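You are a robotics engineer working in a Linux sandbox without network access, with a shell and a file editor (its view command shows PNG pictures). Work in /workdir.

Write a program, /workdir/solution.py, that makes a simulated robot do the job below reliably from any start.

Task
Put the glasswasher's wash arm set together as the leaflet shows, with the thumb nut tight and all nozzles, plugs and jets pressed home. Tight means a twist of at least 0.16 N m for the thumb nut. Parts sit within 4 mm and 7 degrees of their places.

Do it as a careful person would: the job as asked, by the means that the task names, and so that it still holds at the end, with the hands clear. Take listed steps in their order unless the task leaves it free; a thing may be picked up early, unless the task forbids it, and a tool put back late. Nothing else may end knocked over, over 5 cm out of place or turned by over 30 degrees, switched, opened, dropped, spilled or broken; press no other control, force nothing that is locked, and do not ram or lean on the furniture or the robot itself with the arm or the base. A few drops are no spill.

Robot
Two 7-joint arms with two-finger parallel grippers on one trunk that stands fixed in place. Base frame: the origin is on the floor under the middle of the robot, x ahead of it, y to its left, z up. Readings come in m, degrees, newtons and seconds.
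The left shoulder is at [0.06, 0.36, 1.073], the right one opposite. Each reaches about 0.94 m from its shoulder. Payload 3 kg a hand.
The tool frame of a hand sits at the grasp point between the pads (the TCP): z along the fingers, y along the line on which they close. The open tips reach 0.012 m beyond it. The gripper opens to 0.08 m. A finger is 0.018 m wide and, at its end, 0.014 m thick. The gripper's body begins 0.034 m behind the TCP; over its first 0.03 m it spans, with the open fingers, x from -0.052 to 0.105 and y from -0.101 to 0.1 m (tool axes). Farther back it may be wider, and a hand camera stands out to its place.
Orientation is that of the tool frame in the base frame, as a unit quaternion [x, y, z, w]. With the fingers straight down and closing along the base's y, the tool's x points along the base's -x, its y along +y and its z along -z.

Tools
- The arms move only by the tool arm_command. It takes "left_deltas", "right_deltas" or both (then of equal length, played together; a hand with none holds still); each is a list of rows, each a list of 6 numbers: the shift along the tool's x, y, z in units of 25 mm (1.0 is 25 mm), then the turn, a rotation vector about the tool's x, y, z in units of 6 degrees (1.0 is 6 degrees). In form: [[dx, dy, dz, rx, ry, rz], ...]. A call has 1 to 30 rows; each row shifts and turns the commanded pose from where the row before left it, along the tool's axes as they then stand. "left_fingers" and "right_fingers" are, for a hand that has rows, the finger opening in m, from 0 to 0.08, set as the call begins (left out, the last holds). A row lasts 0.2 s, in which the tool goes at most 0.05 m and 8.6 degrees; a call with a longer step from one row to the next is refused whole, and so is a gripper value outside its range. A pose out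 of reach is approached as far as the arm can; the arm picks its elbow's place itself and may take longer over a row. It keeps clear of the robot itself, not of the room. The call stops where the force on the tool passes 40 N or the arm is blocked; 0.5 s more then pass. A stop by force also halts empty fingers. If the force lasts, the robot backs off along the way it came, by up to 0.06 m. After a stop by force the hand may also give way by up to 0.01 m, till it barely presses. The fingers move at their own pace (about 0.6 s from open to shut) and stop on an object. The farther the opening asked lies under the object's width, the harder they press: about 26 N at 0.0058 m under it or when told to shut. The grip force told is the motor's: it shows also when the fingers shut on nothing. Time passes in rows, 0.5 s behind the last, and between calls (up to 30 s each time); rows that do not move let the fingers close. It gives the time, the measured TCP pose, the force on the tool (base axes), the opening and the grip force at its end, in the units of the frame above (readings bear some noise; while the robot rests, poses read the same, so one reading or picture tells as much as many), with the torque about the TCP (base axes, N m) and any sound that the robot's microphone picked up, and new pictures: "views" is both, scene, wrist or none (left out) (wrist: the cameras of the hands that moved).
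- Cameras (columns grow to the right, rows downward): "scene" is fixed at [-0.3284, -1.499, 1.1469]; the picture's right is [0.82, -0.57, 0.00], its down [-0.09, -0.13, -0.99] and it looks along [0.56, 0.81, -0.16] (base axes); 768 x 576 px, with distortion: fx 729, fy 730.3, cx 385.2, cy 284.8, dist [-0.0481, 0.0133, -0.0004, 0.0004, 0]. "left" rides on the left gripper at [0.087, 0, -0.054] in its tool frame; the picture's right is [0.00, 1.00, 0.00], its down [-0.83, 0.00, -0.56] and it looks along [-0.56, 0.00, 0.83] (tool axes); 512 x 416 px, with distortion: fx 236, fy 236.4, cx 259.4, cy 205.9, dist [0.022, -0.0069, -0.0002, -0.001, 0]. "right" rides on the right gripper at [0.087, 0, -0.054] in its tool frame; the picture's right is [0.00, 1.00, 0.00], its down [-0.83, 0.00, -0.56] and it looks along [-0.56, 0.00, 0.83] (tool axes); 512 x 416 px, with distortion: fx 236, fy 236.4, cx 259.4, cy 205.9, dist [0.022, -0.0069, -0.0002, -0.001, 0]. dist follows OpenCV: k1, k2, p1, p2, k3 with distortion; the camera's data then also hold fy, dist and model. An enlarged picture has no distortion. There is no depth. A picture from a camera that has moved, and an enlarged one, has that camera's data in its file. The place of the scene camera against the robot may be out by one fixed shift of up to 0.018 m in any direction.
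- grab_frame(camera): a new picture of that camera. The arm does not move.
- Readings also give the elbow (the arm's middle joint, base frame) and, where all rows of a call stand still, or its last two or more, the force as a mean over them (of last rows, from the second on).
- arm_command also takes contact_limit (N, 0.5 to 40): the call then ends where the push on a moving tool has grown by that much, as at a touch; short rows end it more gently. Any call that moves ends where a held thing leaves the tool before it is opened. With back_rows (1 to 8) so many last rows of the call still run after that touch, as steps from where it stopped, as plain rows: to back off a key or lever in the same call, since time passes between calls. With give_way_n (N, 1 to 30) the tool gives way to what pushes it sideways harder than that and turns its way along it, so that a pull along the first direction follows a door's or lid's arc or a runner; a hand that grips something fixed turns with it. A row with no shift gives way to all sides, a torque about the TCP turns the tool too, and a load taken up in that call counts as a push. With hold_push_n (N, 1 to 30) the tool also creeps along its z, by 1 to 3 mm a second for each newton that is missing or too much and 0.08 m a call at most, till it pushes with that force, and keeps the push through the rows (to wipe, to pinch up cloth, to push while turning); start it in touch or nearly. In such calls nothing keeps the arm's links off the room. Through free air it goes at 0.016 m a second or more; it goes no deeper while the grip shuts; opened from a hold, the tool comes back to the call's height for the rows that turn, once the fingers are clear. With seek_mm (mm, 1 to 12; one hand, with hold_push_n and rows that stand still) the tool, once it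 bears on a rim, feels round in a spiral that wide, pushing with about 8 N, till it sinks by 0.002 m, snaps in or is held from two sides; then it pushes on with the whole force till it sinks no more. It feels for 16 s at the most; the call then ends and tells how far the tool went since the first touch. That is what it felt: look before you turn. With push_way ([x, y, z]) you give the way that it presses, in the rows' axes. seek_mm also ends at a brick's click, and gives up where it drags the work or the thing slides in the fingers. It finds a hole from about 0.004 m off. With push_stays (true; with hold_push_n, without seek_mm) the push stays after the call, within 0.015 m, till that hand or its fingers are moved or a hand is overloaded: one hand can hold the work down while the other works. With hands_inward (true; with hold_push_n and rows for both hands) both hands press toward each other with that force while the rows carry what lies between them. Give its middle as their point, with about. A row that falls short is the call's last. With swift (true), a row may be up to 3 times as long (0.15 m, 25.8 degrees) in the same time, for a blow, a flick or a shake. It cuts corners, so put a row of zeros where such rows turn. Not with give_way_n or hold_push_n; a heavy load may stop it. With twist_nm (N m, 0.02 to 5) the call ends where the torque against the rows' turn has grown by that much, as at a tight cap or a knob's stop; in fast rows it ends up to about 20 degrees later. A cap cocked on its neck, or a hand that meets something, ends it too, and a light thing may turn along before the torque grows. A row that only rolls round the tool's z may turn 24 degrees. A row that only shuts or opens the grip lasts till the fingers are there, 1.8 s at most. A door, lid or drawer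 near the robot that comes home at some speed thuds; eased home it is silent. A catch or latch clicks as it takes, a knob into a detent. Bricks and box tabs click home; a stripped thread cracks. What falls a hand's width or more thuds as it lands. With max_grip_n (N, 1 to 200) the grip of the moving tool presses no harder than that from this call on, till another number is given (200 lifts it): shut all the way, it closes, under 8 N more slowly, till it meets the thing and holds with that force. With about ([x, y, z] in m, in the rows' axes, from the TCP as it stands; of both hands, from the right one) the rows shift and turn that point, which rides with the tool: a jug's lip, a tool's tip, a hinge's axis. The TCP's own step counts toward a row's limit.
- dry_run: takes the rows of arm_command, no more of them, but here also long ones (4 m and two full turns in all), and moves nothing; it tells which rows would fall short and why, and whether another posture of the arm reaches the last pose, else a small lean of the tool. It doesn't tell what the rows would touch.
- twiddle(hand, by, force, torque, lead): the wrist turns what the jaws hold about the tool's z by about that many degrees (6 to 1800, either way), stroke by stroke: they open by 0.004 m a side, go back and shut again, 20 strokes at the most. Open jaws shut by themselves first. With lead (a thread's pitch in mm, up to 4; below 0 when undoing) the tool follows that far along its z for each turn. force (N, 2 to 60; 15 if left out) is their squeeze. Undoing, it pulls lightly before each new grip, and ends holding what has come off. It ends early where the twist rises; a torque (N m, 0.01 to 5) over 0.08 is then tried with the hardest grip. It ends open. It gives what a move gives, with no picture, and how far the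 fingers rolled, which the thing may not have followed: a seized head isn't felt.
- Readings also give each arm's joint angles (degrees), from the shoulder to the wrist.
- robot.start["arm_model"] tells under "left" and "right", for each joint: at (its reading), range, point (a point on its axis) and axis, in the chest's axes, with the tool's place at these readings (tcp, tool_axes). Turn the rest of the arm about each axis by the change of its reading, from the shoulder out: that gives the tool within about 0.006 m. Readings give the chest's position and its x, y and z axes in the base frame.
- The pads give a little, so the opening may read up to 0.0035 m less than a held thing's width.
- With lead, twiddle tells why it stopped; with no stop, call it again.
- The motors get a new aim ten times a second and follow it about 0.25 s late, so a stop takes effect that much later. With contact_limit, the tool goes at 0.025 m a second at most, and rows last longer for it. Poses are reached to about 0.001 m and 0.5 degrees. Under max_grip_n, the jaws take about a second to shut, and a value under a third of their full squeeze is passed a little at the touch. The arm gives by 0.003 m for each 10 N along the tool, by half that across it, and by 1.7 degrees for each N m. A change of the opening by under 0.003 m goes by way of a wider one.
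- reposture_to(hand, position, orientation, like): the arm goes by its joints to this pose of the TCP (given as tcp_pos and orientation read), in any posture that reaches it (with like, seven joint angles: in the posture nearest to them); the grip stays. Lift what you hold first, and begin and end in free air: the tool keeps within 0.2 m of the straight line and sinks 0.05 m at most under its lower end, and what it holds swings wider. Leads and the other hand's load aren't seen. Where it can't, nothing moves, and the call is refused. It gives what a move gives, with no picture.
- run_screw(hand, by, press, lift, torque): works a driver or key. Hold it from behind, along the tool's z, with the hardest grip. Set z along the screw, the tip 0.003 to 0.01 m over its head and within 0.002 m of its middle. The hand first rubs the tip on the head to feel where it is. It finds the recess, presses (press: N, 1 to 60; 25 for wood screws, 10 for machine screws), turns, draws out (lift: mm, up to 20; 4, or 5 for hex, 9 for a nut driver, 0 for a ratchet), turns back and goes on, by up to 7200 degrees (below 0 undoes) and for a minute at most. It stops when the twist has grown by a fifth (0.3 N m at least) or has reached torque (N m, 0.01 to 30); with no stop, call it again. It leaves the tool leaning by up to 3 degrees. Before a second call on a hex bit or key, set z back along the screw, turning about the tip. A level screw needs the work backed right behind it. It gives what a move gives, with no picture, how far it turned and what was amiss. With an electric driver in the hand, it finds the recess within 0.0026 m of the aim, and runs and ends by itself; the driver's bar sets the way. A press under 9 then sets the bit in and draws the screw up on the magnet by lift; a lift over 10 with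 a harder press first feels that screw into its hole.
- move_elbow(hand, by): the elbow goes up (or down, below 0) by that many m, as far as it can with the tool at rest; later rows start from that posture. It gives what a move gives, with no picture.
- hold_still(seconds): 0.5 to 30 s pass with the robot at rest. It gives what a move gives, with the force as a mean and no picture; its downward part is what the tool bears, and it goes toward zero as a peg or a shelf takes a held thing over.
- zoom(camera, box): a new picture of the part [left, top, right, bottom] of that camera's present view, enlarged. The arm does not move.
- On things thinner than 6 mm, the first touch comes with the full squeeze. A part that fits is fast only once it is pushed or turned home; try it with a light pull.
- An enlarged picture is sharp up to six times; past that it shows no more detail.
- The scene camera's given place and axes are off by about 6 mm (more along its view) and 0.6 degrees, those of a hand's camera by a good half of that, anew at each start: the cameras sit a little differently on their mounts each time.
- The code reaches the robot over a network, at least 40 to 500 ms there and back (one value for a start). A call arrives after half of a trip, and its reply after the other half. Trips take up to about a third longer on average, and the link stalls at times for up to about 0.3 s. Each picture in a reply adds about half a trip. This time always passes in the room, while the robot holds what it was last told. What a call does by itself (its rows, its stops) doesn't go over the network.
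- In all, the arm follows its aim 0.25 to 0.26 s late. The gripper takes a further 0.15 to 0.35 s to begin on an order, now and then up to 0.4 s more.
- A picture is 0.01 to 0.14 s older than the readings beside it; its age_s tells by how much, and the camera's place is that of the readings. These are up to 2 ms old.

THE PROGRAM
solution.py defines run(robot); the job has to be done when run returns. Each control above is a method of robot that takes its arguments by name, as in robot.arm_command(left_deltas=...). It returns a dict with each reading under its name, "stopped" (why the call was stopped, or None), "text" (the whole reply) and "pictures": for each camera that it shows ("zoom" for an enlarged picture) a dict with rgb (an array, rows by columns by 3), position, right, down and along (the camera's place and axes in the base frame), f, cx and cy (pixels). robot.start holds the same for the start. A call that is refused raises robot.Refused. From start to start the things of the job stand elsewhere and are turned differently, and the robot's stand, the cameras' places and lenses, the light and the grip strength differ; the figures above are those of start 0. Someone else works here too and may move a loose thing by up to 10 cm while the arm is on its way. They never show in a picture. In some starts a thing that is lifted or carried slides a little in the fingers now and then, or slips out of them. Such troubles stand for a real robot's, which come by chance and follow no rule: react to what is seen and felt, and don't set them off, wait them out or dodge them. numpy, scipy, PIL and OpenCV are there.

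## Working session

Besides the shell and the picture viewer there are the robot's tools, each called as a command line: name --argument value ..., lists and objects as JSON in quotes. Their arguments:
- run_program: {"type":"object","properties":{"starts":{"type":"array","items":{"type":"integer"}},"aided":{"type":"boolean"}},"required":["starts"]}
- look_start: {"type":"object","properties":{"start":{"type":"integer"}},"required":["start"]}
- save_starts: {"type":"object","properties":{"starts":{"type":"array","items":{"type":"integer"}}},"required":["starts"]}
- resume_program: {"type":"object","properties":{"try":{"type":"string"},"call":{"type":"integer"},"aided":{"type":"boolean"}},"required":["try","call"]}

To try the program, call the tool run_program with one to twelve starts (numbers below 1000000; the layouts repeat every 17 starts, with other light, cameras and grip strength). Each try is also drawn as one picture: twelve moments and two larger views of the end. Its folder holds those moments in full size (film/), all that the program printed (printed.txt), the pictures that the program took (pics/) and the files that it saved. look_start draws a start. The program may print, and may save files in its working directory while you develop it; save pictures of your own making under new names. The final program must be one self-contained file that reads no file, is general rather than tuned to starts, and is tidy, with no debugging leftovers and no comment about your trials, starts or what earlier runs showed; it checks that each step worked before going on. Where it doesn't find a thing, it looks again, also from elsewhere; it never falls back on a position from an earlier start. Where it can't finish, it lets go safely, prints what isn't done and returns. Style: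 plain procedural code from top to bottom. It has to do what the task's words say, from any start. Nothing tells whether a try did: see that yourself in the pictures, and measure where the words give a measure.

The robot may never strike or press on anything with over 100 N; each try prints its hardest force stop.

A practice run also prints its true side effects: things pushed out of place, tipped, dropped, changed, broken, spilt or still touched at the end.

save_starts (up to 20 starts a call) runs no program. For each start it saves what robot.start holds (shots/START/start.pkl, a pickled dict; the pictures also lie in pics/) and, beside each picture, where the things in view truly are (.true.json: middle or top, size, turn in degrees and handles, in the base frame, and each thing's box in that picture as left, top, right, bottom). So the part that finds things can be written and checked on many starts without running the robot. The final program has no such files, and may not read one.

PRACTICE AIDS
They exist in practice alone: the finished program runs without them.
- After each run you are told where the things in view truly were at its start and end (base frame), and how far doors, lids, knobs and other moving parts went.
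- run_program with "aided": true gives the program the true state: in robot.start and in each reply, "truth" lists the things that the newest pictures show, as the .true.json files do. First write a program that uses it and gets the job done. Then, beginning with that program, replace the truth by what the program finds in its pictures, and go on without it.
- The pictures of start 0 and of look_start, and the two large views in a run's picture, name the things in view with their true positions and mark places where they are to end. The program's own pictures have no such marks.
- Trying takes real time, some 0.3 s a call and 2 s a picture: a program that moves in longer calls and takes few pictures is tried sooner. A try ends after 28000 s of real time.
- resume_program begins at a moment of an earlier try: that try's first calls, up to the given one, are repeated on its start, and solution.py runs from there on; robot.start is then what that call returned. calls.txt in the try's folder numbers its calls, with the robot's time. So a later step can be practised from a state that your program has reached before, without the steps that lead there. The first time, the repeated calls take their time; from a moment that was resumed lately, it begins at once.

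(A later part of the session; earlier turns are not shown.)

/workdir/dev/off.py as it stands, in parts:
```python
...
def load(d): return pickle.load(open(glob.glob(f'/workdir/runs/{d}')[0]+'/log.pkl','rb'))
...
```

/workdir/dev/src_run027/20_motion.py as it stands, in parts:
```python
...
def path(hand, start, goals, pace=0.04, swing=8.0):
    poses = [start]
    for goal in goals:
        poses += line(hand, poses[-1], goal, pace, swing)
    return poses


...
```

View /workdir/pics/mid148.png

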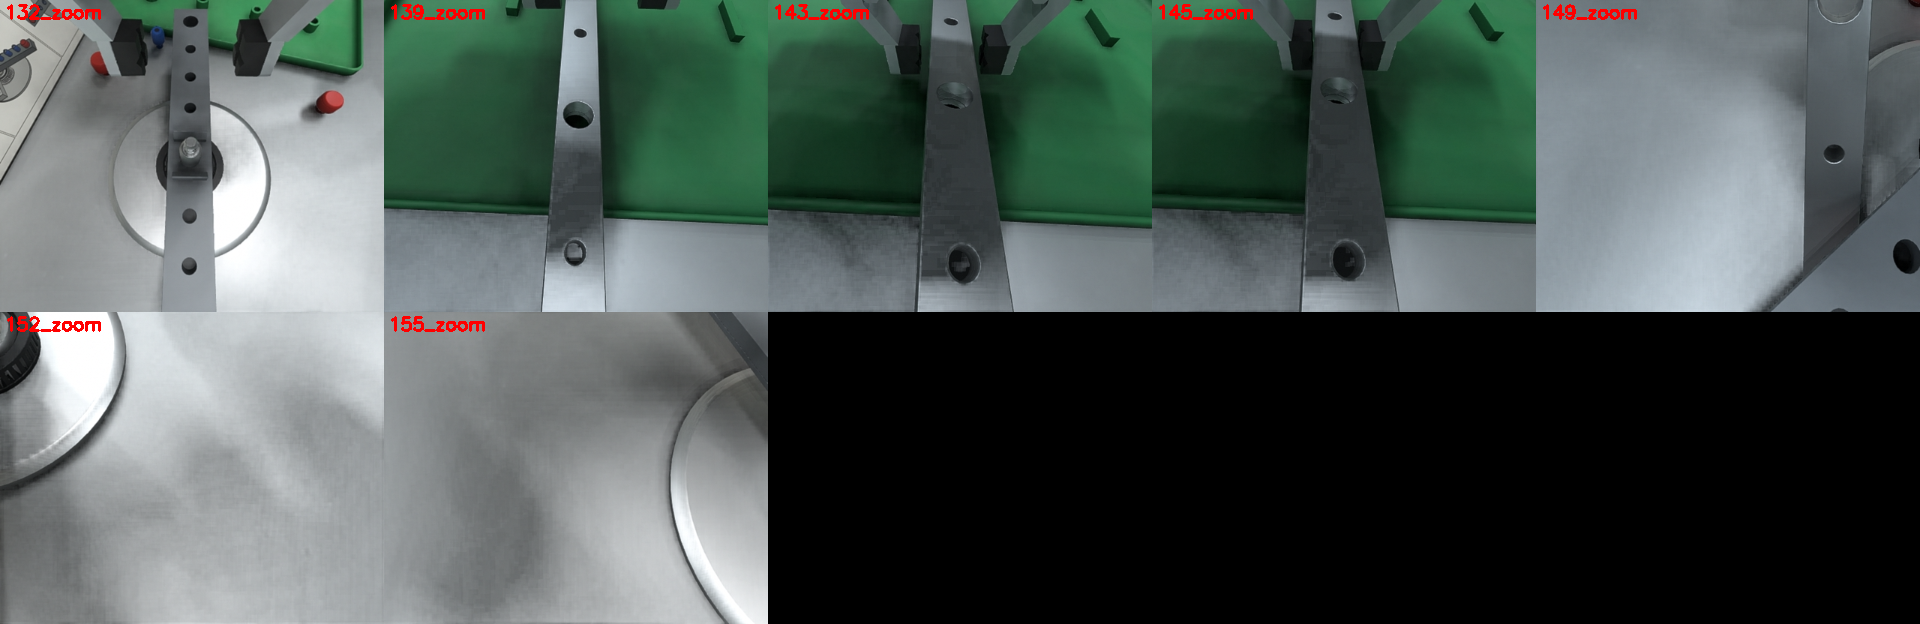

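```bash
cd /workdir; cat src/70_plan.py; cat src/10_base.py
```

```text
# ---------------------------------------------------------------- choosing how to take and to fit a part

# How high (mm) the fingertips stay above the underside of a part that stands upright.
TIPS = {"strainer": 12, "ring": 1.8, "wash arm": 4, "rinse arm": 3, "nut": 15, "nozzle": 13, "plug": 13, "jet": 12}
# The parts that may be let go above their seat, with a cost for each metre that they then have to fall.
DROP_COSTS = {"strainer": 250, "ring": 30}
YAWS = range(0, 360, 15)
FLIP = pose(rotation=turn([1, 0, 0], 180))
NUT_START_TURN = 225
SPARE_OPENING = 9 * MM
HOVER = 0.055
TIPPING_ROLL = 29
TIPPING_WAY = 0.045
PERCH_COST = 14


def roll_of(place):
    """How far an arm is rolled about its length."""
    return np.degrees(np.arctan2(place[2, 1], place[2, 2]))


def on_its_side(thing):
    return thing["kind"] in ARMS and abs(roll_of(thing["place"])) > 55


def span(thing, tool):
    """How wide a thing is between the fingers of a hand at this pose."""
    return np.ptp(apply(inverse(tool) @ thing["place"], skin(thing["kind"]))[:, 1])


def pinch(over, rotation, tips):
    """The tool pose with the middle of the pads over this point and the fingertips' lowest corner at this height."""
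    middle = tips + 9 * MM * (abs(rotation[2, 0]) + abs(rotation[2, 2]))
    return pose(np.array([over[0], over[1], middle]) - 3 * MM * rotation[:, 2], rotation)


def flat_arm_grasps(arm):
    """Ways to grip an arm beside its bore, so that the bore is in sight of the camera."""
    ways = []
    for yaw, pitch, aside, rise in itertools.product((0, 180), (0, -12, 10), (0.03, 0.042), (0, 3 * MM)):
        tool = arm["place"] @ pinch(aside * level(yaw), hand_rotation(yaw, pitch), TIPS[arm["kind"]] * MM + rise)
        ways.append((abs(pitch) / 15 + 30 * (aside - 0.03) + 100 * rise, [tool]))
    return ways


def rolled_arm_grasps(arm):
    """Ways to grip an arm that leans on something or lies on its side. The hand may lean along with it."""
    axis, roll = arm["place"][:3, 0], roll_of(arm["place"])
    leans, depths = ((0,), (-3,)) if on_its_side(arm) else ((15, 8, 0), (4, 2, -0.5, -3))
    ways = []
    for lean, depth, aside, yaw in itertools.product(leans, depths, (0, -0.03, 0.03, -0.06, 0.06), (0, 180)):
        frame = pose(middle_of(arm) + aside * axis, turn(axis, lean * np.sign(roll)))
        tool = frame @ pinch(0 * UP, hand_rotation(bearing(axis) + yaw), -depth * MM)
        raised = off_floor(tool, span(arm, tool) + SPARE_OPENING)
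        ways.append((10 * abs(aside) + (depths[0] - depth + distance(raised, tool) / MM) ** 2 / 8, [raised]))
    return ways


def upright_grasps(thing, pitches, yaws):
    """Ways to grip a part that stands. A lifted gaze costs more, as the camera then sees the part edge-on."""
    tips = TIPS[thing["kind"]] * MM
    return [((pitch / 22) ** 2 + max(pitch, 0) / 8 + 400 * rise,
             [thing["place"] @ pinch(0 * UP, hand_rotation(yaw, pitch), tips + rise) for yaw in yaws])
            for rise in (0, 3 * MM) for pitch in pitches]


def upside_down_grasps(thing):
    """Ways to grip a part that stands on its head. Leaning ones allow it to be laid on its side."""
    crown = thing["place"] @ pose(bounds(thing["kind"])[1, 2] * UP) @ FLIP
    return [(100 * tips + 6 * (pitch == 0), [crown @ pinch(0 * UP, hand_rotation(yaw, pitch), tips) for yaw in YAWS])
            for pitch in (-45, 28, 0) for tips in (2 * MM, 5 * MM)]


def leaning_grasps(peg):
    """Ways to grip a lying peg's head with the hand leaning so far that the peg can be turned upright."""
    head = apply(peg["place"], UP * (stem_of(peg["kind"]) + 11 * MM))
    return [(cost, [pinch(head, hand_rotation(bearing(peg["place"][:3, 2]) + yaw, pitch), floor_at(head) + 1.2 * MM)])
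            for cost, yaw, pitch in ((0, 0, -45), (0.5, 180, 27))]


def lying_grasps(thing):
    """Ways to get a lying part out of a tight spot: across it, askew or end to end, and off its middle or higher up."""
    kind, axis, middle = thing["kind"], thing["place"][:3, 2], middle_of(thing)
    floor, highest = floor_at(middle), width_of(kind) / 2 - 1.5 * MM
    shifts = ((0, 0), (0, -3.5), (0, 3.5), (-4, 0), (4, 0))
    ways = []
    for skew, pitch, shift, tips in itertools.product((0, 90, -25, 25), (0, -20, 15), shifts, (1.2 * MM, highest)):
        cost = np.hypot(*shift) / 4 + (skew != 0) + 12 * (tips / width_of(kind)) ** 3
        for yaw in bearing(axis) + skew + np.array([0, 180]):
            over = middle + 4 * MM * axis * (skew != 90) + turn(UP, yaw)[:, :2] @ shift * MM
            ways.append((cost, [pinch(over, hand_rotation(yaw, pitch), floor + tips)]))
    return sorted(ways, key=first)


def grasps(thing, direct):
    """Ways to grip a thing, as (cost, tool poses that hold it alike). From a direct one it can be fitted at once."""
    kind, rest = thing["kind"], attitude(thing["place"])
    if kind in ARMS and abs(roll_of(thing["place"])) < 20:
        return flat_arm_grasps(thing)
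    if kind in ARMS:
        return [] if direct else rolled_arm_grasps(thing)
    if rest == "lying":
        return (leaning_grasps(thing) if kind in PEGS else []) + ([] if direct else lying_grasps(thing))
    if rest == "upside down" and kind in (*PEGS, "nut"):
        return [] if direct else upside_down_grasps(thing)
    pitches = [0] if direct and kind == "nut" else [0, 12, -12, 24, -24, -36, -47]
    if direct:
        return upright_grasps(thing, pitches, YAWS)
    return upright_grasps(thing, pitches + [6, -6, 18, -18, -30], range(0, 360, 5))


def open_seats(kind, sideways):
    """Where the next part of this kind may go, as (cost, what it goes on, pose).

    Inner holes are filled first. A peg that is held sideways may take any hole, or else be stood on the thumb nut.
    """
    if kind in PEGS and sideways:
        perches = [(PERCH_COST, nut, pose(top_of(nut))) for nut in mounted("nut")]
        return [(0, arm, seat) for arm, seat in empty_holes(kind)] + perches
    if kind in PEGS:
        holes = [(distance(seat, arm["place"]), arm, seat) for arm, seat in empty_holes(kind)]
        return [(0, arm, seat) for radius, arm, seat in holes if radius < holes[0][0] + 0.01]
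    hub = things_of("hub")[0]
    height = [z for name, z in STACK if name == kind][len(mounted(kind))]
    seat = shifted(hub["place"], height * MM * UP)
    if kind == "wash arm":
        return [(spread_cost(seat, yaw), hub, pose(seat[:3, 3], turn(UP, yaw))) for yaw in range(0, 180, 15)]
    if kind == "rinse arm":
        wash = mounted("wash arm")[0]
        return [(0, wash, pose(seat[:3, 3], wash["place"][:3, :3] @ turn(UP, 90)))]
    return [(0, hub, seat)]


def spread_cost(seat, yaw):
    """A cost for this bearing of the wash arm: its ends should be alike in reach and not hang over loose parts."""
    place = pose(seat[:3, 3], turn(UP, yaw))
    reach = abs(level(yaw) @ unit((seat[:3, 3] - shoulder("right")) * [1, 1, 0]))
    covered = 0
    for thing in bench["things"]:
        if thing["kind"] in (*PEGS, "ring", "nut") and not thing.get("on"):
            x, y = np.abs(apply(inverse(place), thing["place"][:3, 3])[:2])
            covered += min(np.hypot(max(x - 0.146, 0), y), np.hypot(x, max(y - 0.122, 0))) < 0.055
    return 4 * reach ** 2 + 0.4 * covered + crowding(gap(bounds("wash arm")[None], place, bench["leaflet"]), 0.02)


def release_lift(thing, seat):
    """How far above its seat a part must be let go, lest the spindle meet the palm."""
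    spindle = skin("spindle") + [*seat[:2, 3], bench["table"]]
    tool, lift = seat @ inverse(thing["in hand"]), 0.0
    while thing["kind"] in DROP_COSTS and gap(HAND_BODY, shifted(tool, lift * UP), spindle) < 3.5 * MM:
        lift += 2 * MM
    return lift


def out_of_sight(hand, tool, point, points):
    """Whether any of the points stand between the camera of a hand at this pose and the surroundings of one point."""
    toward = camera_at(hand, tool)[:3, 3] - point
    sight = np.array([[(-4 * MM, -4 * MM, 0.014), (4 * MM, 4 * MM, np.linalg.norm(toward))]])
    return gap(sight, pose(point, turn_between(UP, toward)), points[points[:, 2] > point[2] + 6 * MM]) < 1 * MM


def view_cost(hand, tool, seat, arm, points):
    """A cost for the view of a hole: it is best along the arm, and nothing should stand in the way."""
    blocked = out_of_sight(hand, shifted(tool, 0.012 * UP), seat[:3, 3] + 0.011 * UP, points)
    return 1.5 * (tool[:3, 1] @ arm["place"][:3, 0]) ** 2 + 5 * blocked


def grip_effort(hand, tool, thing, points, bound=np.inf):
    """The effort of gripping a thing. Nothing else may come between the pads, and it should be in sight from above."""
    width = span(thing, tool) + SPARE_OPENING
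    cost = effort(hand, tool, width, points, bound)
    if cost >= bound or gap(np.array([[(-9.5 * MM, -width / 2, 0), (9.5 * MM, width / 2, 0.012)]]), tool, points) < 0:
        return np.inf
    return cost + 5 * out_of_sight(hand, shifted(tool, HOVER * UP), top_of(thing), points)


def fit_to_mount(thing):
    """Whether a part is held square enough to be brought to its seat."""
    kind, axes = thing["kind"], thing["in hand"][:3, :3]
    if thing.get("askew") or (kind in ARMS and abs(axes[1, 2]) > np.sin(np.radians(5))):
        return False
    return angle_between(axes[:, 2], -UP) < (4 if kind == "nut" else 68 if kind in PEGS else 50)


def best_seat(hand, thing, points, bound=np.inf):
    """The easiest seat for a part held like this, as (cost, what it goes on, the part's pose there)."""
    kind, grip = thing["kind"], inverse(thing["in hand"])
    sideways = angle_between(thing["in hand"][:3, 2], -UP) > 40
    options = []
    for cost, base, seat in open_seats(kind, sideways) if fit_to_mount(thing) else ():
        lift = 0.013 if kind == "nut" else 3.5 * MM if sideways and kind in PEGS else release_lift(thing, seat)
        if kind in DROP_COSTS:
            cost += DROP_COSTS[kind] * lift
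            points = points[np.linalg.norm(points[:, :2] - seat[:2, 3], axis=1) > 8 * MM]
        for spin in (0, 180) if kind in ARMS else YAWS:
            place = seat @ pose(rotation=turn(UP, spin))
            tool = shifted(place @ grip, lift * UP)
            turned = strain(hand, tool @ pose(rotation=turn(UP, NUT_START_TURN))) / 4 if kind == "nut" else 0
            if kind != "nut" or 85 < twist(hand, tool) < 135:
                options.append((cost + turned + strain(hand, tool), cost + turned, base, place, tool))
    best = (np.inf, None, None)
    for least, cost, base, place, tool in sorted(options, key=first):
        if least >= min(best[0], bound):
            break
        cost += effort(hand, tool, width_of(kind) + 6 * MM, points, min(best[0], bound) - cost)
        if kind in PEGS and cost < best[0]:
            cost += view_cost(hand, tool, place, base, points)
        best = min(best, (cost, base, place), key=first)
    return best


def easiest_grip(hand, tools, thing, points, bound):
    """The tool pose that grips a thing with the least effort, as (effort, pose)."""
    best = (np.inf, None)
    for least, tool in sorted(((strain(hand, tool), tool) for tool in tools), key=first):
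        if least < min(best[0], bound):
            best = min(best, (grip_effort(hand, tool, thing, points, min(best[0], bound)), tool), key=first)
    return best


def best_grasp(thing, direct):
    """The easiest grip of a loose thing, as (cost, hand, tool pose). A direct one also reckons with fitting it."""
    points = obstacles(but=thing)
    best = (np.inf, None, None)
    for (cost, tools), hand in itertools.product(grasps(thing, direct), HANDS):
        if cost < best[0]:
            more, tool = easiest_grip(hand, tools, thing, points, best[0] - cost)
            cost += more
            if direct and cost < best[0]:
                held = {**thing, "in hand": inverse(tool) @ thing["place"]}
                cost += best_seat(hand, held, points, best[0] - cost)[0]
            best = min(best, (cost, hand, tool), key=first)
    return best


def best_drag(thing):
    """The easiest way to draw a part into the open, as (cost, hand, tool pose, shift).

    The lowest edge of the shut fingertips comes down on the part, best a little behind its top.
    """
    points, top, box = obstacles(but=thing), top_of(thing), bounds(thing["kind"])[None]
    way = max((0.025 * level(yaw) for yaw in YAWS),
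              key=lambda way: sum(gap(box, shifted(thing["place"], share * way), points) for share in (0.25, 0.5, 1)))
    best = (np.inf, None, None, way)
    for cost, behind in ((0, 3 * MM), (1, 1 * MM), (5, -3 * MM), (7, -6 * MM)):
        for pitch, hand in itertools.product((0, 20, -20) if behind > 0 else (0,), HANDS):
            edge = np.array([7 * np.sign(pitch), 0, 11.5]) * MM
            rotations = [hand_rotation(yaw, pitch) for yaw in YAWS]
            tools = [pose(top - behind * unit(way) - rotation @ edge, rotation) for rotation in rotations]
            more, tool = easiest(hand, tools, 0.0, points, best[0] - cost)
            best = min(best, (cost + more, hand, tool, way), key=first)
    return best


def best_hub_place(thing):
    """A free place near the hub's own that leaves more room to a part beside its foot, or None."""
    hub, points = things_of("hub")[0]["place"], obstacles()
    foot, apart = width_of("hub") / 2, np.linalg.norm(middle_of(thing)[:2] - hub[:2, 3])
    if not mounted("wash arm") or not foot < apart < 2 * foot:
        return None
    low = points[points[:, 2] < hub[2, 3] + 0.03, :2]
    around = KDTree(low[np.linalg.norm(low - hub[:2, 3], axis=1) > foot + 1 * MM])
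    farthest = max(hub[0, 3], bench["station"][0, 3] + 0.035)
    best = (apart + 0.01, None)
    for length, yaw in itertools.product((0.04, 0.025), YAWS):
        place = shifted(hub, length * level(yaw))
        if around.query(place[:2, 3])[0] > foot + 5 * MM and place[0, 3] < farthest and on_table(place[:3, 3], foot):
            best = max(best, (np.linalg.norm(middle_of(thing)[:2] - place[:2, 3]), place), key=first)
    return best[1]


def passes_leaflet(wash, degrees):
    """Whether the wash arm can be turned this far without touching the leaflet."""
    places = [wash["place"] @ pose(rotation=turn(UP, share * degrees)) for share in (0.25, 0.5, 0.75, 1)]
    return all(gap(bounds("wash arm")[None], place, bench["leaflet"]) > 5 * MM for place in places)


def best_spin(planner):
    """The planner's best result, and by how many degrees the mounted arms should be turned first to get it."""
    best, chosen = planner(), 0
    best_cost = best[0]
    for wash, spin in itertools.product(mounted("wash arm"), (25, -25, 50, -50, 80, -80)):
        home, bother = wash["place"], 3 + abs(spin) / 80
        if best_cost > bother + 2 and passes_leaflet(wash, spin):
            put_at(wash, home @ pose(rotation=turn(UP, spin)))
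            plan = planner()
            put_at(wash, home)
            if plan[0] + bother < best_cost:
                best, best_cost, chosen = plan, plan[0] + bother, spin
    return best, chosen


def lies_on_table(kind, place):
    return on_table(apply(place, corners_of(bounds(kind)[None])), 0.025).all()


def laying_lean(thing):
    """The hand's pitch and roll for putting its load down, and what will point up (tool frame) once that rests.

    An arm that is held on its side is set down so far rolled that it can be eased over onto its back.
    """
    axes = thing["in hand"][:3, :3]
    if thing["kind"] in ARMS:
        roll = -TIPPING_ROLL * np.sign(axes[1, 2]) * (abs(axes[1, 2]) > 0.82)
        return -wrap(np.degrees(np.arctan2(axes[2, 0], axes[0, 0])), 180), roll, axes[:, 2]
    upright = np.degrees(np.arctan2(-axes[0, 2], -axes[2, 2])) if abs(axes[1, 2]) < 0.7 else 0
    pitch = upright if -52 < upright < 34 or thing["kind"] in DROP_COSTS else upright - 90 * np.sign(upright)
    pitch = np.clip(pitch, -47, 30)
    upward = hand_rotation(0, pitch)[2]
    along = upward @ axes[:, 2]
    return pitch, 0, np.sign(along) * axes[:, 2] if abs(along) > 0.7 else upward - along * axes[:, 2]


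def retake_cost(thing, points, bound):
    """A cost for taking up again a part that rests like this."""
    return min((cost + easiest_grip(hand, tools, thing, points, bound)[0]
                for cost, tools in grasps(thing, True) for hand in HANDS), default=0)


def best_resting_place(hand, thing):
    """Where to put a part down so that it can be taken up again to be fitted, as (tool pose, the part's pose)."""
    kind, points, width = thing["kind"], obstacles(), opening(hand) + SPARE_OPENING
    pitch, roll, upward = laying_lean(thing)
    best = (np.inf, None, None)
    for spot_cost, spot in free_spots(tcp(hand)[:3, 3])[:150]:
        if spot_cost + 1.5 > best[0]:
            break
        for yaw in range(0, 360, 30):
            rotation = hand_rotation(yaw, pitch, roll)
            held = rotation @ thing["in hand"][:3, :3]
            tool = off_floor(rested(kind, spot, held) @ inverse(thing["in hand"]), width)
            cost = spot_cost + effort(hand, tool, width, points, best[0] - spot_cost, thing)
            away = np.sign(roll) * unit(rotation[:, 1] * [1, 1, 0])
            cost += effort(hand, shifted(tool, TIPPING_WAY * away), width, points, best[0], thing) if roll else 0
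            place = rested(kind, spot + 0.012 * away, turn_between(rotation @ upward, UP) @ held)
            cost += crowding(gap(bounds(kind)[None], place, points), 0.015)
            if cost < best[0] and lies_on_table(kind, place):
                cost += retake_cost({"kind": kind, "place": place}, points, best[0] - cost)
                best = min(best, (cost, tool, place), key=first)
    if best[1] is None:
        raise Trouble(f"there is no room to put the {kind} down")
    return best[1:]


"""Puts the glasswasher's wash arm set together.

Lengths are metres and angles degrees. A pose is a 4 x 4 matrix in the base frame.
"""
import itertools

import cv2
import numpy as np
from scipy.ndimage import binary_fill_holes
from scipy.spatial import KDTree
from scipy.spatial.transform import Rotation

MM = 0.001
HANDS = ("left", "right")
SIDE = {"left": 1, "right": -1}
OTHER = {"left": "right", "right": "left"}
UP = np.array([0.0, 0.0, 1.0])
FINGERS_DOWN = np.diag([-1.0, 1.0, -1.0])

# What is known of the robot and of the bench. run() fills both.
rig = {}
bench = {}


class Trouble(Exception):
    """A step did not work."""


def first(entry):
    return entry[0]


def second(entry):
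    return entry[1]


# ---------------------------------------------------------------- geometry

def unit(v):
    v = np.asarray(v, float)
    return v / max(np.linalg.norm(v), 1e-12)


def turn(axis, degrees):
    return Rotation.from_rotvec(unit(axis) * np.radians(degrees)).as_matrix()


def turn_between(a, b):
    """The least rotation that takes direction a to direction b."""
    axis = np.cross(a, b)
    if np.linalg.norm(axis) < 1e-9:
        axis = np.cross(a, [0.6, 0.64, 0.48])
    return turn(axis, angle_between(a, b))


def angle_between(a, b):
    return np.degrees(np.arccos(np.clip(unit(a) @ unit(b), -1, 1)))


def rotation_vector(rotation):
    return Rotation.from_matrix(rotation).as_rotvec(degrees=True)


def wrap(angle, period=360):
    return (angle + period / 2) % period - period / 2


def bearing(v):
    return np.degrees(np.arctan2(v[1], v[0]))


def level(yaw):
    """The level unit vector with this bearing."""
    return turn(UP, yaw)[:, 0]


def pose(position=(0, 0, 0), rotation=np.eye(3)):
    result = np.eye(4)
    result[:3, :3] = rotation
    result[:3, 3] = position
    return result


def inverse(p):
    return pose(-p[:3, :3].T @ p[:3, 3], p[:3, :3].T)


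def apply(p, points):
    return np.asarray(points, float) @ p[:3, :3].T + p[:3, 3]


def shifted(p, by):
    return pose(p[:3, 3] + by, p[:3, :3])


def distance(a, b):
    return np.linalg.norm(a[:3, 3] - b[:3, 3])


def hand_rotation(yaw=0, pitch=0, roll=0):
    """Fingers down. Yaw is the way the camera faces, and pitch lifts its gaze."""
    return turn(UP, yaw) @ FINGERS_DOWN @ turn([0, 1, 0], -pitch) @ turn([1, 0, 0], roll)
```

```bash
cd /workdir; cat src/30_camera.py; cat src/40_fit.py | sed -n 1,190p; cat runs/027_start148/pics/149_zoom.json; cat runs/027_start148/pics/145_zoom.json; ls runs/027_start148/film; cat dev/mk.sh
```

```text
# ---------------------------------------------------------------- cameras

def given_pose(picture):
    axes = np.column_stack([picture["right"], picture["down"], picture["along"]])
    return pose(picture["position"], Rotation.from_matrix(axes).as_matrix())


def view_of(hand, picture):
    """A picture with its camera's corrected pose, the pose of the hand, and the fingers and the load in front of it."""
    given = given_pose(picture)
    tool, load = given @ inverse(rig["mount"][hand]), load_of(hand)
    in_front = [(fingers_shape(opening(hand)), tool)]
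    if load:
        in_front.append((SHAPES[load["kind"]], tool @ load["in hand"]))
    rgb = np.ascontiguousarray(picture["rgb"])
    f, middle = picture["f"], np.array([picture["cx"], picture["cy"]])
    if "dist" in picture:
        lens = np.array([[f, 0, middle[0]], [0, picture["fy"], middle[1]], [0, 0, 1]])
        plain = np.array([[f, 0, middle[0]], [0, f, middle[1]], [0, 0, 1]])
        rgb = cv2.undistort(rgb, lens, np.array(picture["dist"], float), None, plain)
    return {"hand": hand, "rgb": rgb, "f": f, "middle": middle, "camera": given @ rig["correction"][hand],
            "tool": tool, "in front": in_front}


def camera_at(hand, tool):
    return tool @ rig["mount"][hand] @ rig["correction"][hand]


def project(view, points):
    local = apply(inverse(view["camera"]), points)
    return local[..., :2] / np.maximum(local[..., 2:], 0.01) * view["f"] + view["middle"]


def rays(view, pixels):
    flat = (np.asarray(pixels, float) - view["middle"]) / view["f"]
    return np.concatenate([flat, np.ones_like(flat[..., :1])], axis=-1) @ view["camera"][:3, :3].T


def at_height(view, pixels, z):
    origin, ray = view["camera"][:3, 3], rays(view, pixels)
    return origin + ray * ((z - origin[2]) / np.minimum(ray[..., 2:], -1e-3))


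def look(hand, points, margin=0.01):
    """An enlarged picture that takes in these points and a margin round them."""
    lens = rig["lens"][hand]
    size = np.array(lens["rgb"].shape[1::-1], float)
    local = apply(inverse(camera_at(hand, tcp(hand))), np.reshape(points, (-1, 3)))
    depth = np.maximum(local[:, 2:], 0.03)
    pixels = local[:, :2] / depth * lens["f"] + [lens["cx"], lens["cy"]]
    spare = margin / depth * lens["f"]
    low = np.clip((pixels - spare).min(axis=0), 0, size)
    high = np.clip((pixels + spare).max(axis=0), 0, size)
    half = size * np.clip(((high - low) / size).max(), 1 / 6, 1) / 2
    middle = np.clip((low + high) / 2, half, size - half)
    box = [int(round(v)) for v in (*(middle - half), *(middle + half))]
    return view_of(hand, call("zoom", camera=hand, box=box)["pictures"]["zoom"])


def look_over(hand):
    """The part of the camera's field that the fingers leave free, pieced together from enlargements."""
    lens = rig["lens"][hand]
    height, width = lens["rgb"].shape[:2]
    across, down = int(0.42 * width), int(0.42 * height)
    tiles = []
    for left, top in itertools.product((width // 2 - across + 2, width // 2 - 2), (0, down - 4)):
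        box = [left, top, left + across, top + down]
        tiles.append(view_of(hand, call("zoom", camera=hand, box=box)["pictures"]["zoom"]))
    whole = dict(tiles[0], rgb=np.zeros((int(1.95 * height), int(1.96 * width), 3), np.float32))
    for tile in tiles:
        scale = whole["f"] / tile["f"]
        placing = np.column_stack([scale * np.eye(2), whole["middle"] - scale * tile["middle"]])
        size = whole["rgb"].shape[1::-1]
        piece = cv2.warpAffine(tile["rgb"], placing, size, borderMode=cv2.BORDER_REPLICATE).astype(np.float32)
        covered = cv2.warpAffine(np.ones(tile["rgb"].shape[:2], np.uint8), placing, size, flags=cv2.INTER_NEAREST) > 0
        shared = covered & (whole["rgb"].min(axis=-1) > 10)
        gain = np.median(whole["rgb"][shared] / (piece[shared] + 0.5)) if shared.any() else 1
        whole["rgb"][covered] = gain * piece[covered]
    return dict(whole, rgb=np.uint8(whole["rgb"].round().clip(0, 255)))


def look_wide(hand):
    return view_of(hand, call("grab_frame", camera=hand)["pictures"][hand])


def calibrate(hand):
    """Finds the camera's colour cast, and how it really sits on the hand from the way it sees the open fingers."""
    lens = rig["lens"][hand] = call("grab_frame", camera=hand)["pictures"][hand]
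    mount = rig["mount"][hand] = inverse(tcp(hand)) @ given_pose(lens)
    rig["correction"][hand] = np.eye(4)
    colours = np.float32(lens["rgb"]).reshape(-1, 3)
    greys = colours[(colours.max(axis=1) < 250) & (colours.min(axis=1) > np.maximum(0.7 * colours.max(axis=1), 40))]
    rig["white"][hand] = np.median(greys.mean(axis=1, keepdims=True) / greys, axis=0)
    fingers = dict(fingers_shape(opening(hand)), boxes=[])
    views = []
    for edges in np.split(fingers["lines"], 2):
        view = look(hand, apply(tcp(hand), edges), 10 * MM)
        views.append({"rgb": view["rgb"], "f": view["f"], "middle": view["middle"], "camera": mount, "in front": []})
    seen, support = fit(fingers, np.eye(4), views, (9, 9, 16), 0.5, mount[:3, :3])
    rig["correction"][hand] = inverse(seen @ mount) @ mount
    return support > 0.6


# ---------------------------------------------------------------- fitting a shape to the edges in pictures

FAINT = 0.005


def inside(shape, points, skin=0.0):
    """Which of these points, given in the shape's own frame, lie deeper than skin in its material."""
    x, y, z = np.moveaxis(points, -1, 0)
    result = np.zeros(x.shape, bool)
    if len(shape["profile"]):
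        radii, heights = shape["profile"].T
        result |= np.hypot(x, y) < np.interp(z, heights, radii, left=0, right=0) - skin
    for low, high in shape["boxes"]:
        result |= ((points > low + skin) & (points < high - skin)).all(axis=-1)
    for along, radius, floor in shape["holes"]:
        result &= (np.hypot(x - along, y) > radius + skin) | (z < floor)
    return result


def outline(shape, eye, spacing):
    """Points and directions along a shape's edges as seen from the eye, in the shape's own frame."""
    lines = list(shape["lines"])
    for (r0, z0), (r1, z1) in zip(shape["profile"], shape["profile"][1:]):
        if z1 - z0 > 1.5 * MM:
            cosine = (r0 + (eye[2] - z0) * (r1 - r0) / (z1 - z0)) / max(np.hypot(*eye[:2]), 1e-6)
            for side in (-1, 1) if abs(cosine) < 1 else ():
                way = level(bearing(eye) + side * np.degrees(np.arccos(cosine)))
                lines.append((r0 * way + z0 * UP, r1 * way + z1 * UP))
    points, ways = [], []
    for a, b in lines:
        count = int(np.clip(np.linalg.norm(b - a) / spacing, 2, 60))
        points.append(a + (np.arange(count)[:, None] + 0.5) / count * (b - a))
        ways.append(np.tile(unit(b - a), (count, 1)))
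    for along, radius, z in shape["rims"]:
        count = int(np.clip(2 * np.pi * radius / spacing, 12, 120))
        angles = np.arange(count) * 2 * np.pi / count
        cos, sin = np.cos(angles), np.sin(angles)
        points.append(np.column_stack([along + radius * cos, radius * sin, np.full(count, z)]))
        ways.append(np.column_stack([-sin, cos, np.zeros(count)]))
    return np.vstack(points), np.vstack(ways)


def visible_edges(shape, place, view, blockers=()):
    """The points of a shape's edges that a view shows (base frame), with their normals in the picture."""
    eye = apply(inverse(place), view["camera"][:3, 3])
    points, ways = outline(shape, eye, 6 * np.linalg.norm(eye) / view["f"])
    ranges = np.linalg.norm(eye - points, axis=1, keepdims=True)
    steps = np.concatenate([[0.4, 0.8, 1.4, 2, 3], np.arange(4.5, 120, 3)])[:, None, None] * MM
    sight = points + (eye - points) * np.minimum(steps / ranges, 1)
    shown = ~inside(shape, sight, 0.05 * MM).any(axis=0)
    for other, other_place in blockers:
        shown &= ~inside(other, apply(inverse(other_place) @ place, sight)).any(axis=0)
    sight = eye + (points - eye) * np.minimum(np.arange(0.06, 0.17, 0.002)[:, None, None], ranges - 0.4 * MM) / ranges
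    for other, other_place in view["in front"]:
        if other is not shape:
            shown &= ~inside(other, apply(inverse(other_place) @ place, sight)).any(axis=0)
    pixels = project(view, apply(place, points))
    shown &= ((pixels > 3) & (pixels < np.array(view["rgb"].shape[1::-1]) - 4)).all(axis=1)
    along = project(view, apply(place, points + 0.1 * MM * ways)) - pixels
    normals = along[:, ::-1] * [1, -1] / np.maximum(np.linalg.norm(along, axis=1, keepdims=True), 1e-9)
    return apply(place, points[shown]), normals[shown]


def sample(image, pixels):
    """Bilinear samples at an array (rows, columns, 2) of pixels."""
    return cv2.remap(image, pixels.astype(np.float32), None, cv2.INTER_LINEAR).reshape(*pixels.shape[:2], -1)


def smooth(view):
    if "smooth" not in view:
        view["smooth"] = cv2.GaussianBlur(view["rgb"].astype(np.float32), (0, 0), 0.9)
    return view["smooth"]


def edge_field(image):
    """The thin edges of an image as vectors at twice their angle, of a length up to one."""
    gx, gy = (cv2.Sobel(image, cv2.CV_32F, *order, scale=1 / 8) for order in ((1, 0), (0, 1)))
    cos, sin = (gx * gx - gy * gy).mean(axis=-1), 2 * (gx * gy).mean(axis=-1)
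    power = np.hypot(cos, sin) + 1e-9
    angle = np.arctan2(sin, cos) / 2
    grid = np.dstack(np.meshgrid(np.arange(image.shape[1]), np.arange(image.shape[0])))
    step = np.dstack([np.cos(angle), np.sin(angle)])
    ridge = (power >= sample(power, grid + step)[..., 0]) & (power > sample(power, grid - step)[..., 0])
    faint = (FAINT * (image.mean(axis=-1) + 40)) ** 2
    return np.dstack([cos, sin]) * (ridge * power / (power ** 2 + faint ** 2))[..., None]


def blurred_edges(view, blur):
    if "edges" not in view:
        view["edges"] = edge_field(view.get("tinted", smooth(view)))
    return cv2.GaussianBlur(view["edges"], (0, 0), blur) * np.float32(2.5 * blur)


def pixel_rates(view, points, pivot, axes):
    """How the points' pixels move with shifts along the axes (m) and turns about them (degrees)."""
    motions = [np.broadcast_to(axis, points.shape) for axis in axes.T]
    motions += [np.cross(axis, points - pivot) * np.pi / 180 for axis in axes.T]
    here = project(view, points)
    return np.stack([(project(view, points + 1e-5 * m) - here) / 1e-5 for m in motions], axis=-1)


def nudged(place, change, axes):
    rotation = Rotation.from_rotvec(axes @ change[3:], degrees=True).as_matrix()
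    return pose(place[:3, 3] + axes @ change[:3], rotation @ place[:3, :3])


def search(shape, place, views, spread, axes, blockers):
    """The best of many random poses within the spread, narrowed down over a few rounds."""
    parts = []
    for view in views:
        points, normals = visible_edges(shape, place, view, blockers)
        if len(points):
            every = len(points) // 150 + 1
            points, (nx, ny) = points[::every], normals[::every].T
            rates = pixel_rates(view, points, place[:3, 3], axes) * spread
            parts.append((view, project(view, points), rates, np.column_stack([nx * nx - ny * ny, 2 * nx * ny])))
    if not parts:
        return place
    sway = np.mean([np.sqrt((rates ** 2).mean(axis=(0, 1))) for _, _, rates, _ in parts], axis=0)
    random = np.random.default_rng(0)
    changes = random.uniform(-1, 1, (2000, 6))
    blur = 1.5
    while np.prod(np.maximum(sway / blur, 1)) > 600:
        blur *= 1.2
    while True:
        scores = 0
        for view, pixels, rates, doubled in parts:
            moved = pixels + np.einsum("pij,nj->npi", rates, changes)
            scores = scores + (sample(blurred_edges(view, blur), moved) * doubled).sum(axis=(1, 2))
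        best = changes[np.argsort(-scores)[:25]]
        if blur <= 1.5:
            return nudged(place, best[0] * spread, axes)
        jitter = random.normal(size=(30, 25, 6)) * np.minimum(0.6 * blur / np.maximum(sway, 1e-9), 0.3)
        changes = np.clip(np.vstack([best, (best + jitter).reshape(-1, 6)]), -1, 1)
        blur /= 1.6


def edges_near(view, pixels, normals, reach):
    """Offsets (pixels) and strengths (0 to 1) of the edges that cross each point's normal."""
    steps = np.arange(-reach - 2, reach + 3)
    across = pixels[:, None] + steps[None, :, None] * normals[:, None]
    along = (normals[:, ::-1] * [1, -1])[:, None]
    profile = sum(sample(smooth(view), across + shift * along) for shift in (-2, 0, 2)) / 3
    slope = np.sqrt(((profile[:, 2:] - profile[:, :-2]) ** 2).mean(axis=-1)) / 2
    before, here, after = slope[:, :-2], slope[:, 1:-1], slope[:, 2:]
    peak = (here > before) & (here >= after)
    offsets = steps[2:-2] + np.where(peak, (after - before) / np.maximum(4 * here - 2 * before - 2 * after, 1e-6), 0)
    faint = FAINT * (profile[:, 2:-2].mean(axis=-1) + 40)
    steepest = slope.max(axis=1, keepdims=True).clip(1e-6)
    return offsets, peak * here ** 4 / (here ** 4 + faint ** 4) * (here / steepest) ** 0.5


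def refine(shape, place, views, spread, axes, blockers, anchor):
    """Draws the shape's edges onto the nearest edges in the views. Also gives the share that found one."""
    support = 0.0
    for width in (3.0, 2.0, 1.4, 1.0):
        found = []
        for view in views:
            points, normals = visible_edges(shape, place, view, blockers)
            if len(points):
                rates = np.einsum("pi,pij->pj", normals, pixel_rates(view, points, place[:3, 3], axes))
                found.append((rates * spread, *edges_near(view, project(view, points), normals, int(3 * width) + 1)))
        if sum(len(part[0]) for part in found) < 12:
            return place, 0.0
        rates, offsets, strengths = (np.concatenate(part) for part in zip(*found))
        drift = np.concatenate([axes.T @ (place[:3, 3] - anchor[:3, 3]),
                                axes.T @ rotation_vector(place[:3, :3] @ anchor[:3, :3].T)]) / spread
        change = np.zeros(6)
        for _ in range(6):
            match = strengths * np.exp(-0.5 * ((offsets - (rates @ change)[:, None]) / width) ** 2)
            shares = match / (match.sum(axis=1, keepdims=True) + 0.1) / (3 * width) ** 2
            change = np.linalg.solve(rates.T * shares.sum(axis=1) @ rates + 4 * np.eye(6),
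                                     rates.T @ (shares * offsets).sum(axis=1) - 4 * drift)
        place = nudged(place, change * spread, axes)
        support = (strengths * (np.abs(offsets - (rates @ change)[:, None]) < 1.5)).max(axis=1).mean()
    return place, float(support)


def fit(shape, place, views, shift, tilt, axes=np.eye(3), blockers=()):
    """The pose near place at which the shape best fits the views, and how well it does (0 to 1).

    shift (mm) and tilt (degrees) say how far it may be off along and about each of the axes.
    """
    spread = np.maximum(np.concatenate([np.broadcast_to(shift, 3) * MM, np.broadcast_to(tilt, 3)]), 1e-6)
    rough = search(shape, place, views, spread, axes, blockers)
    return refine(shape, rough, views, spread, axes, blockers, place)


{"position": [0.4524, -0.1204, 0.9264], "right": [-0.2568, 0.9636, -0.0746], "down": [0.7828, 0.2527, 0.5687], "along": [0.5668, 0.0877, -0.8192], "f": 444.7, "cx": 122.8, "cy": 379.2, "age_s": 0.017}{"position": [0.4626, 0.1092, 0.8241], "right": [-0.9933, -0.0175, -0.1146], "down": [-0.074, 0.8561, 0.5114], "along": [0.0891, 0.5164, -0.8516], "f": 278.6, "cx": 282.0, "cy": 239.3, "age_s": 0.027}00_0s.png
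01_47s.png
02_93s.png
03_152s.png
04_221s.png
05_313s.png
06_564s.png
07_778s.png
08_1036s.png
09_1283s.png
10_1503s.png
11_1727s.png
#!/bin/bash
cd /workdir; cat src/*.py $( [ -n "$1" ] && echo dev/devlog.py ) $( [ -n "$1" ] && [ "$1" != log ] && echo dev/$1.py ) > solution.py; python3 -m py_compile solution.py && wc -l solution.py
```

View /workdir/runs/027_start148/pics/149_zoom.png

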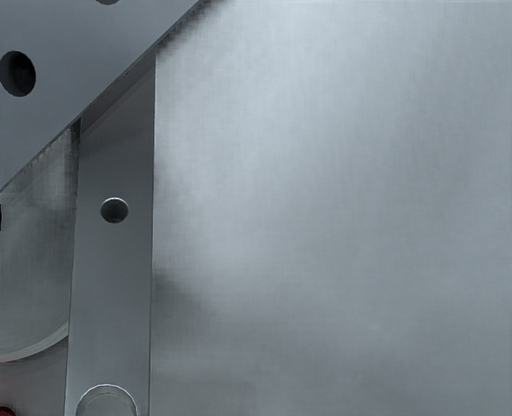

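```bash
cd /workdir; python3 - <<'E'
import glob,json,os
d='runs/027_start148/'
calls=[l.split() for l in open(d+'calls.txt') if l.strip()]
print(calls[:6])
z=[c for c in calls if c[-1]=='zoom']
p=sorted(glob.glob(d+'pics/*_zoom.json'),key=lambda s:int(os.path.basename(s).split('_')[0]))
print(len(z),len(p))
for c,f in list(zip(z,p))[30:50]:
    print(c,os.path.basename(f),json.load(open(f))['position'])
E
sed -n 128,156p runs/027_start148/calls.txt; grep -n "SPINDLE_TOP\b" src/35_shapes.py; cat src/35_shapes.py | sed -n 1,89p
```

```text
[['1', '1.1', 's', 'hold_still'], ['2', '3.6', 's', 'arm_command'], ['3', '3.7', 's', 'grab_frame'], ['4', '3.9', 's', 'zoom'], ['5', '4.0', 's', 'zoom'], ['6', '4.2', 's', 'grab_frame']]
286 286
['76', '105.3', 's', 'zoom'] 090_zoom.json [0.4965, 0.0226, 0.9201]
['77', '105.5', 's', 'zoom'] 091_zoom.json [0.4965, 0.0226, 0.9201]
['81', '108.6', 's', 'zoom'] 095_zoom.json [0.4996, 0.0216, 0.909]
['89', '125.0', 's', 'zoom'] 105_zoom.json [0.4991, 0.0211, 0.9287]
['91', '128.0', 's', 'zoom'] 108_zoom.json [0.3637, 0.3231, 0.8965]
['95', '131.9', 's', 'zoom'] 112_zoom.json [0.3731, 0.3247, 0.8451]
['97', '133.2', 's', 'zoom'] 114_zoom.json [0.3731, 0.3247, 0.8451]
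['100', '138.1', 's', 'zoom'] 118_zoom.json [0.4469, -0.0372, 0.9514]
['101', '138.3', 's', 'zoom'] 119_zoom.json [0.447, -0.0371, 0.9513]
['105', '141.7', 's', 'zoom'] 123_zoom.json [0.4911, -0.0276, 0.9413]
['112', '157.3', 's', 'zoom'] 132_zoom.json [0.4902, -0.0272, 0.9488]
['117', '173.7', 's', 'zoom'] 139_zoom.json [0.4636, 0.1106, 0.8801]
['121', '177.6', 's', 'zoom'] 143_zoom.json [0.4623, 0.1096, 0.8237]
['123', '178.9', 's', 'zoom'] 145_zoom.json [0.4626, 0.1092, 0.8241]
['126', '183.7', 's', 'zoom'] 149_zoom.json [0.4524, -0.1204, 0.9264]
['129', '191.8', 's', 'zoom'] 152_zoom.json [0.5739, -0.0215, 0.9625]
['131', '197.1', 's', 'zoom'] 155_zoom.json [0.4171, -0.0957, 0.9636]
['140', '218.2', 's', 'zoom'] 165_zoom.json [0.4175, 0.204, 1.2161]
['141', '218.3', 's', 'zoom'] 166_zoom.json [0.4175, 0.204, 1.2161]
['142', '218.4', 's', 'zoom'] 167_zoom.json [0.4174, 0.2041, 1.2162]
128 191.7 s arm_command
129 191.8 s zoom
130 197.0 s arm_command
131 197.1 s zoom
132 201.2 s arm_command
133 204.6 s arm_command
134 206.8 s arm_command
135 207.8 s arm_command
136 209.0 s arm_command
137 212.3 s arm_command
138 215.1 s arm_command
139 218.1 s arm_command
140 218.2 s zoom
141 218.3 s zoom
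142 218.4 s zoom
143 218.5 s zoom
144 221.0 s arm_command
145 221.1 s zoom
146 221.2 s zoom
147 221.3 s zoom
148 221.4 s zoom
149 224.0 s arm_command
150 224.1 s zoom
151 224.2 s zoom
152 224.3 s zoom
153 224.4 s zoom
154 227.0 s arm_command
155 227.1 s zoom
156 227.2 s zoom
84:SPINDLE_TOP = 94 * MM
# ---------------------------------------------------------------- the shapes of things (mm)

def make_shape(profile=(), rims=(), lines=(), boxes=(), holes=()):
    """A shape in its own frame: z is up and the origin is in the middle of its underside.

    profile: (radius, z) of a turned body; boxes: (low corner, high corner); holes: (x, radius, floor z).
    Its visible edges are the profile's outline, rims (x, radius, z) and lines (one end, other end).
    """
    parts = {"profile": profile, "rims": rims, "lines": lines, "boxes": boxes, "holes": holes}
    return {name: np.array(value, float) * MM for name, value in parts.items()}


def on_both_fingers(points, width):
    one = np.array(points) + [0, width / 2 / MM, 0]
    return np.concatenate([one, one * [1, -1, 1]])


def finger_blocks(width):
    """Boxes round the two fingers (tool frame) when they are this far apart."""
    blocks = [[(-9.5, -1, -7.5), (9.5, 15, 12)], [(-10.5, 8, -15), (10.5, 21, -7)], [(-11, 11, -34), (11, 27, -15)]]
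    return np.sort(on_both_fingers(blocks, width), axis=1)


def fingers_shape(width):
    """The two fingers, with the edges of theirs that the hand's camera sees."""
    edges = [[(6.50, -1.26, 10.59), (6.51, 8.06, 10.84)], [(9.11, 9.41, 6.17), (9.11, 9.47, -6.02)],
             [(8.55, 8.00, -6.87), (-8.55, 7.99, -6.90)], [(-9.30, 7.59, -6.10), (-9.30, 0.50, -5.91)],
             [(-8.86, 0.22, -5.83), (-8.64, 0.05, -0.27)], [(-8.92, 8.41, -7.32), (-10.05, 16.38, -21.19)],
             [(9.05, 16.10, -7.34), (10.42, 23.65, -20.71)]]
    return make_shape(lines=on_both_fingers(edges, width), boxes=finger_blocks(width))


def turned_shape(profile, rims, bore=None):
    return make_shape(profile, [(0, radius, z) for radius, z in rims], holes=[(0, bore, -1)] if bore else ())


def peg_shape(stem, shoulder, head, crown, height, dot=None):
    """A head on a stem, given by their radii and the heights where the head begins and ends."""
    profile = [(stem - 1.2, 0), (stem, 1.2), (stem, shoulder),
               (head, shoulder + 0.01), (head, height - 3), (crown, height)]
    return turned_shape(profile, profile[:2] + profile[3:] + ([(dot, height)] if dot else []))


def bar_shape(length, width, height, holes, saddle=False):
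    """An arm along x. Its holes are (distance from the middle, radius) on either side of the bore."""
    low, high = (-length / 2, -width / 2, 0), (length / 2, width / 2, height)
    corners = [np.where(choice, high, low) for choice in itertools.product((0, 1), repeat=3)]
    lines = [(corners[i], corners[i + k]) for i in range(8) for k in (1, 2, 4) if not i & k]
    boxes = [(low, high)]
    for side in (-1, 1) if saddle else ():
        cheek = [(side * x, z) for x, z in ((11.7, 16.01), (11.7, 22.7), (15.8, 27.2), (16.4, 27.2), (16.4, 16.01))]
        lines += [((x, -12, z), (x, 12, z)) for x, z in cheek[:2] + cheek[3:]]
        lines += [((a[0], y, a[1]), (b[0], y, b[1])) for y in (-12, 12) for a, b in zip(cheek, cheek[1:])]
        for inner, top in ((11.7, 22.7), (14.8, 25.8)):
            boxes.append(np.sort([(inner * side, -12, 16), (16.4 * side, 12, top)], axis=0))
    holes = [(0, 7.4, -1)] + [(side * x, radius, 4) for side in (-1, 1) for x, radius in holes]
    return make_shape(rims=[(x, radius, height) for x, radius, _ in holes], lines=lines, boxes=boxes, holes=holes)


SPINDLE = [(7, 34.01), (7, 79), (5.7, 81), (3.7, 81.01), (3.7, 92.6), (2.95, 94)]
SHAPES = {
    "hub": turned_shape([(78, 0), (78, 3), (71.5, 12), (20.3, 12.01), (20.3, 30), (18, 34), *SPINDLE],
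                        [(78, 3), (71.5, 12), (20.3, 12.02), (18, 34), (7, 34.02), (5.7, 81), (2.95, 94)]),
    "spindle": turned_shape(SPINDLE, [(5.7, 81), (2.95, 94)]),
    "strainer": turned_shape([(28.8, 0), (28.8, 20)], [(28.8, 0), (28.8, 20), (22.7, 20)], 20.6),
    "ring": turned_shape([(14.9, 0), (14.9, 8)], [(14.9, 0), (14.9, 8), (7.45, 7)], 7.45),
    "wash arm": bar_shape(292, 32, 16, [(40, 4.7), (69, 4.7), (98, 4.7), (130, 7.15)], saddle=True),
    "rinse arm": bar_shape(244, 21.6, 14, [(58, 3.8), (108, 3.8)]),
    "nut": turned_shape([(10.8, 0), (10.8, 16), (16.6, 16.01), (16.6, 25.8), (14.5, 28)],
                        [(10.8, 0), (16.6, 16.02), (16.6, 25.8), (14.5, 28)]),
    "nozzle": peg_shape(4.5, 10, 7.5, 5.7, 25, 2.95),
    "plug": peg_shape(6.9, 10, 11, 9.4, 23),
    "jet": peg_shape(3.5, 9, 6.1, 4.1, 23, 1.15),
}
COUNTS = {"hub": 1, "wash arm": 1, "rinse arm": 1, "strainer": 1, "nozzle": 6, "plug": 2, "jet": 4, "nut": 1, "ring": 2}
PEGS = ("nozzle", "plug", "jet")
ARMS = ("wash arm", "rinse arm")

# The leaflet: what goes on the spindle, with the height of its seat, and then which holes of which arm the pegs take.
STACK = (("strainer", 12), ("ring", 34), ("wash arm", 42), ("rinse arm", 58), ("ring", 72), ("nut", 81))
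HOLES = {"nozzle": ("wash arm", (40, 69, 98)), "plug": ("wash arm", (130,)), "jet": ("rinse arm", (58, 108))}
BOSS_SHOULDER = 30 * MM
SPINDLE_SHOULDER = 79 * MM
SPINDLE_TOP = 94 * MM
ARM_SEAM = 4 * MM
# How far a mounted arm tilts under a light push.
ARM_PLAY = 3.1
```

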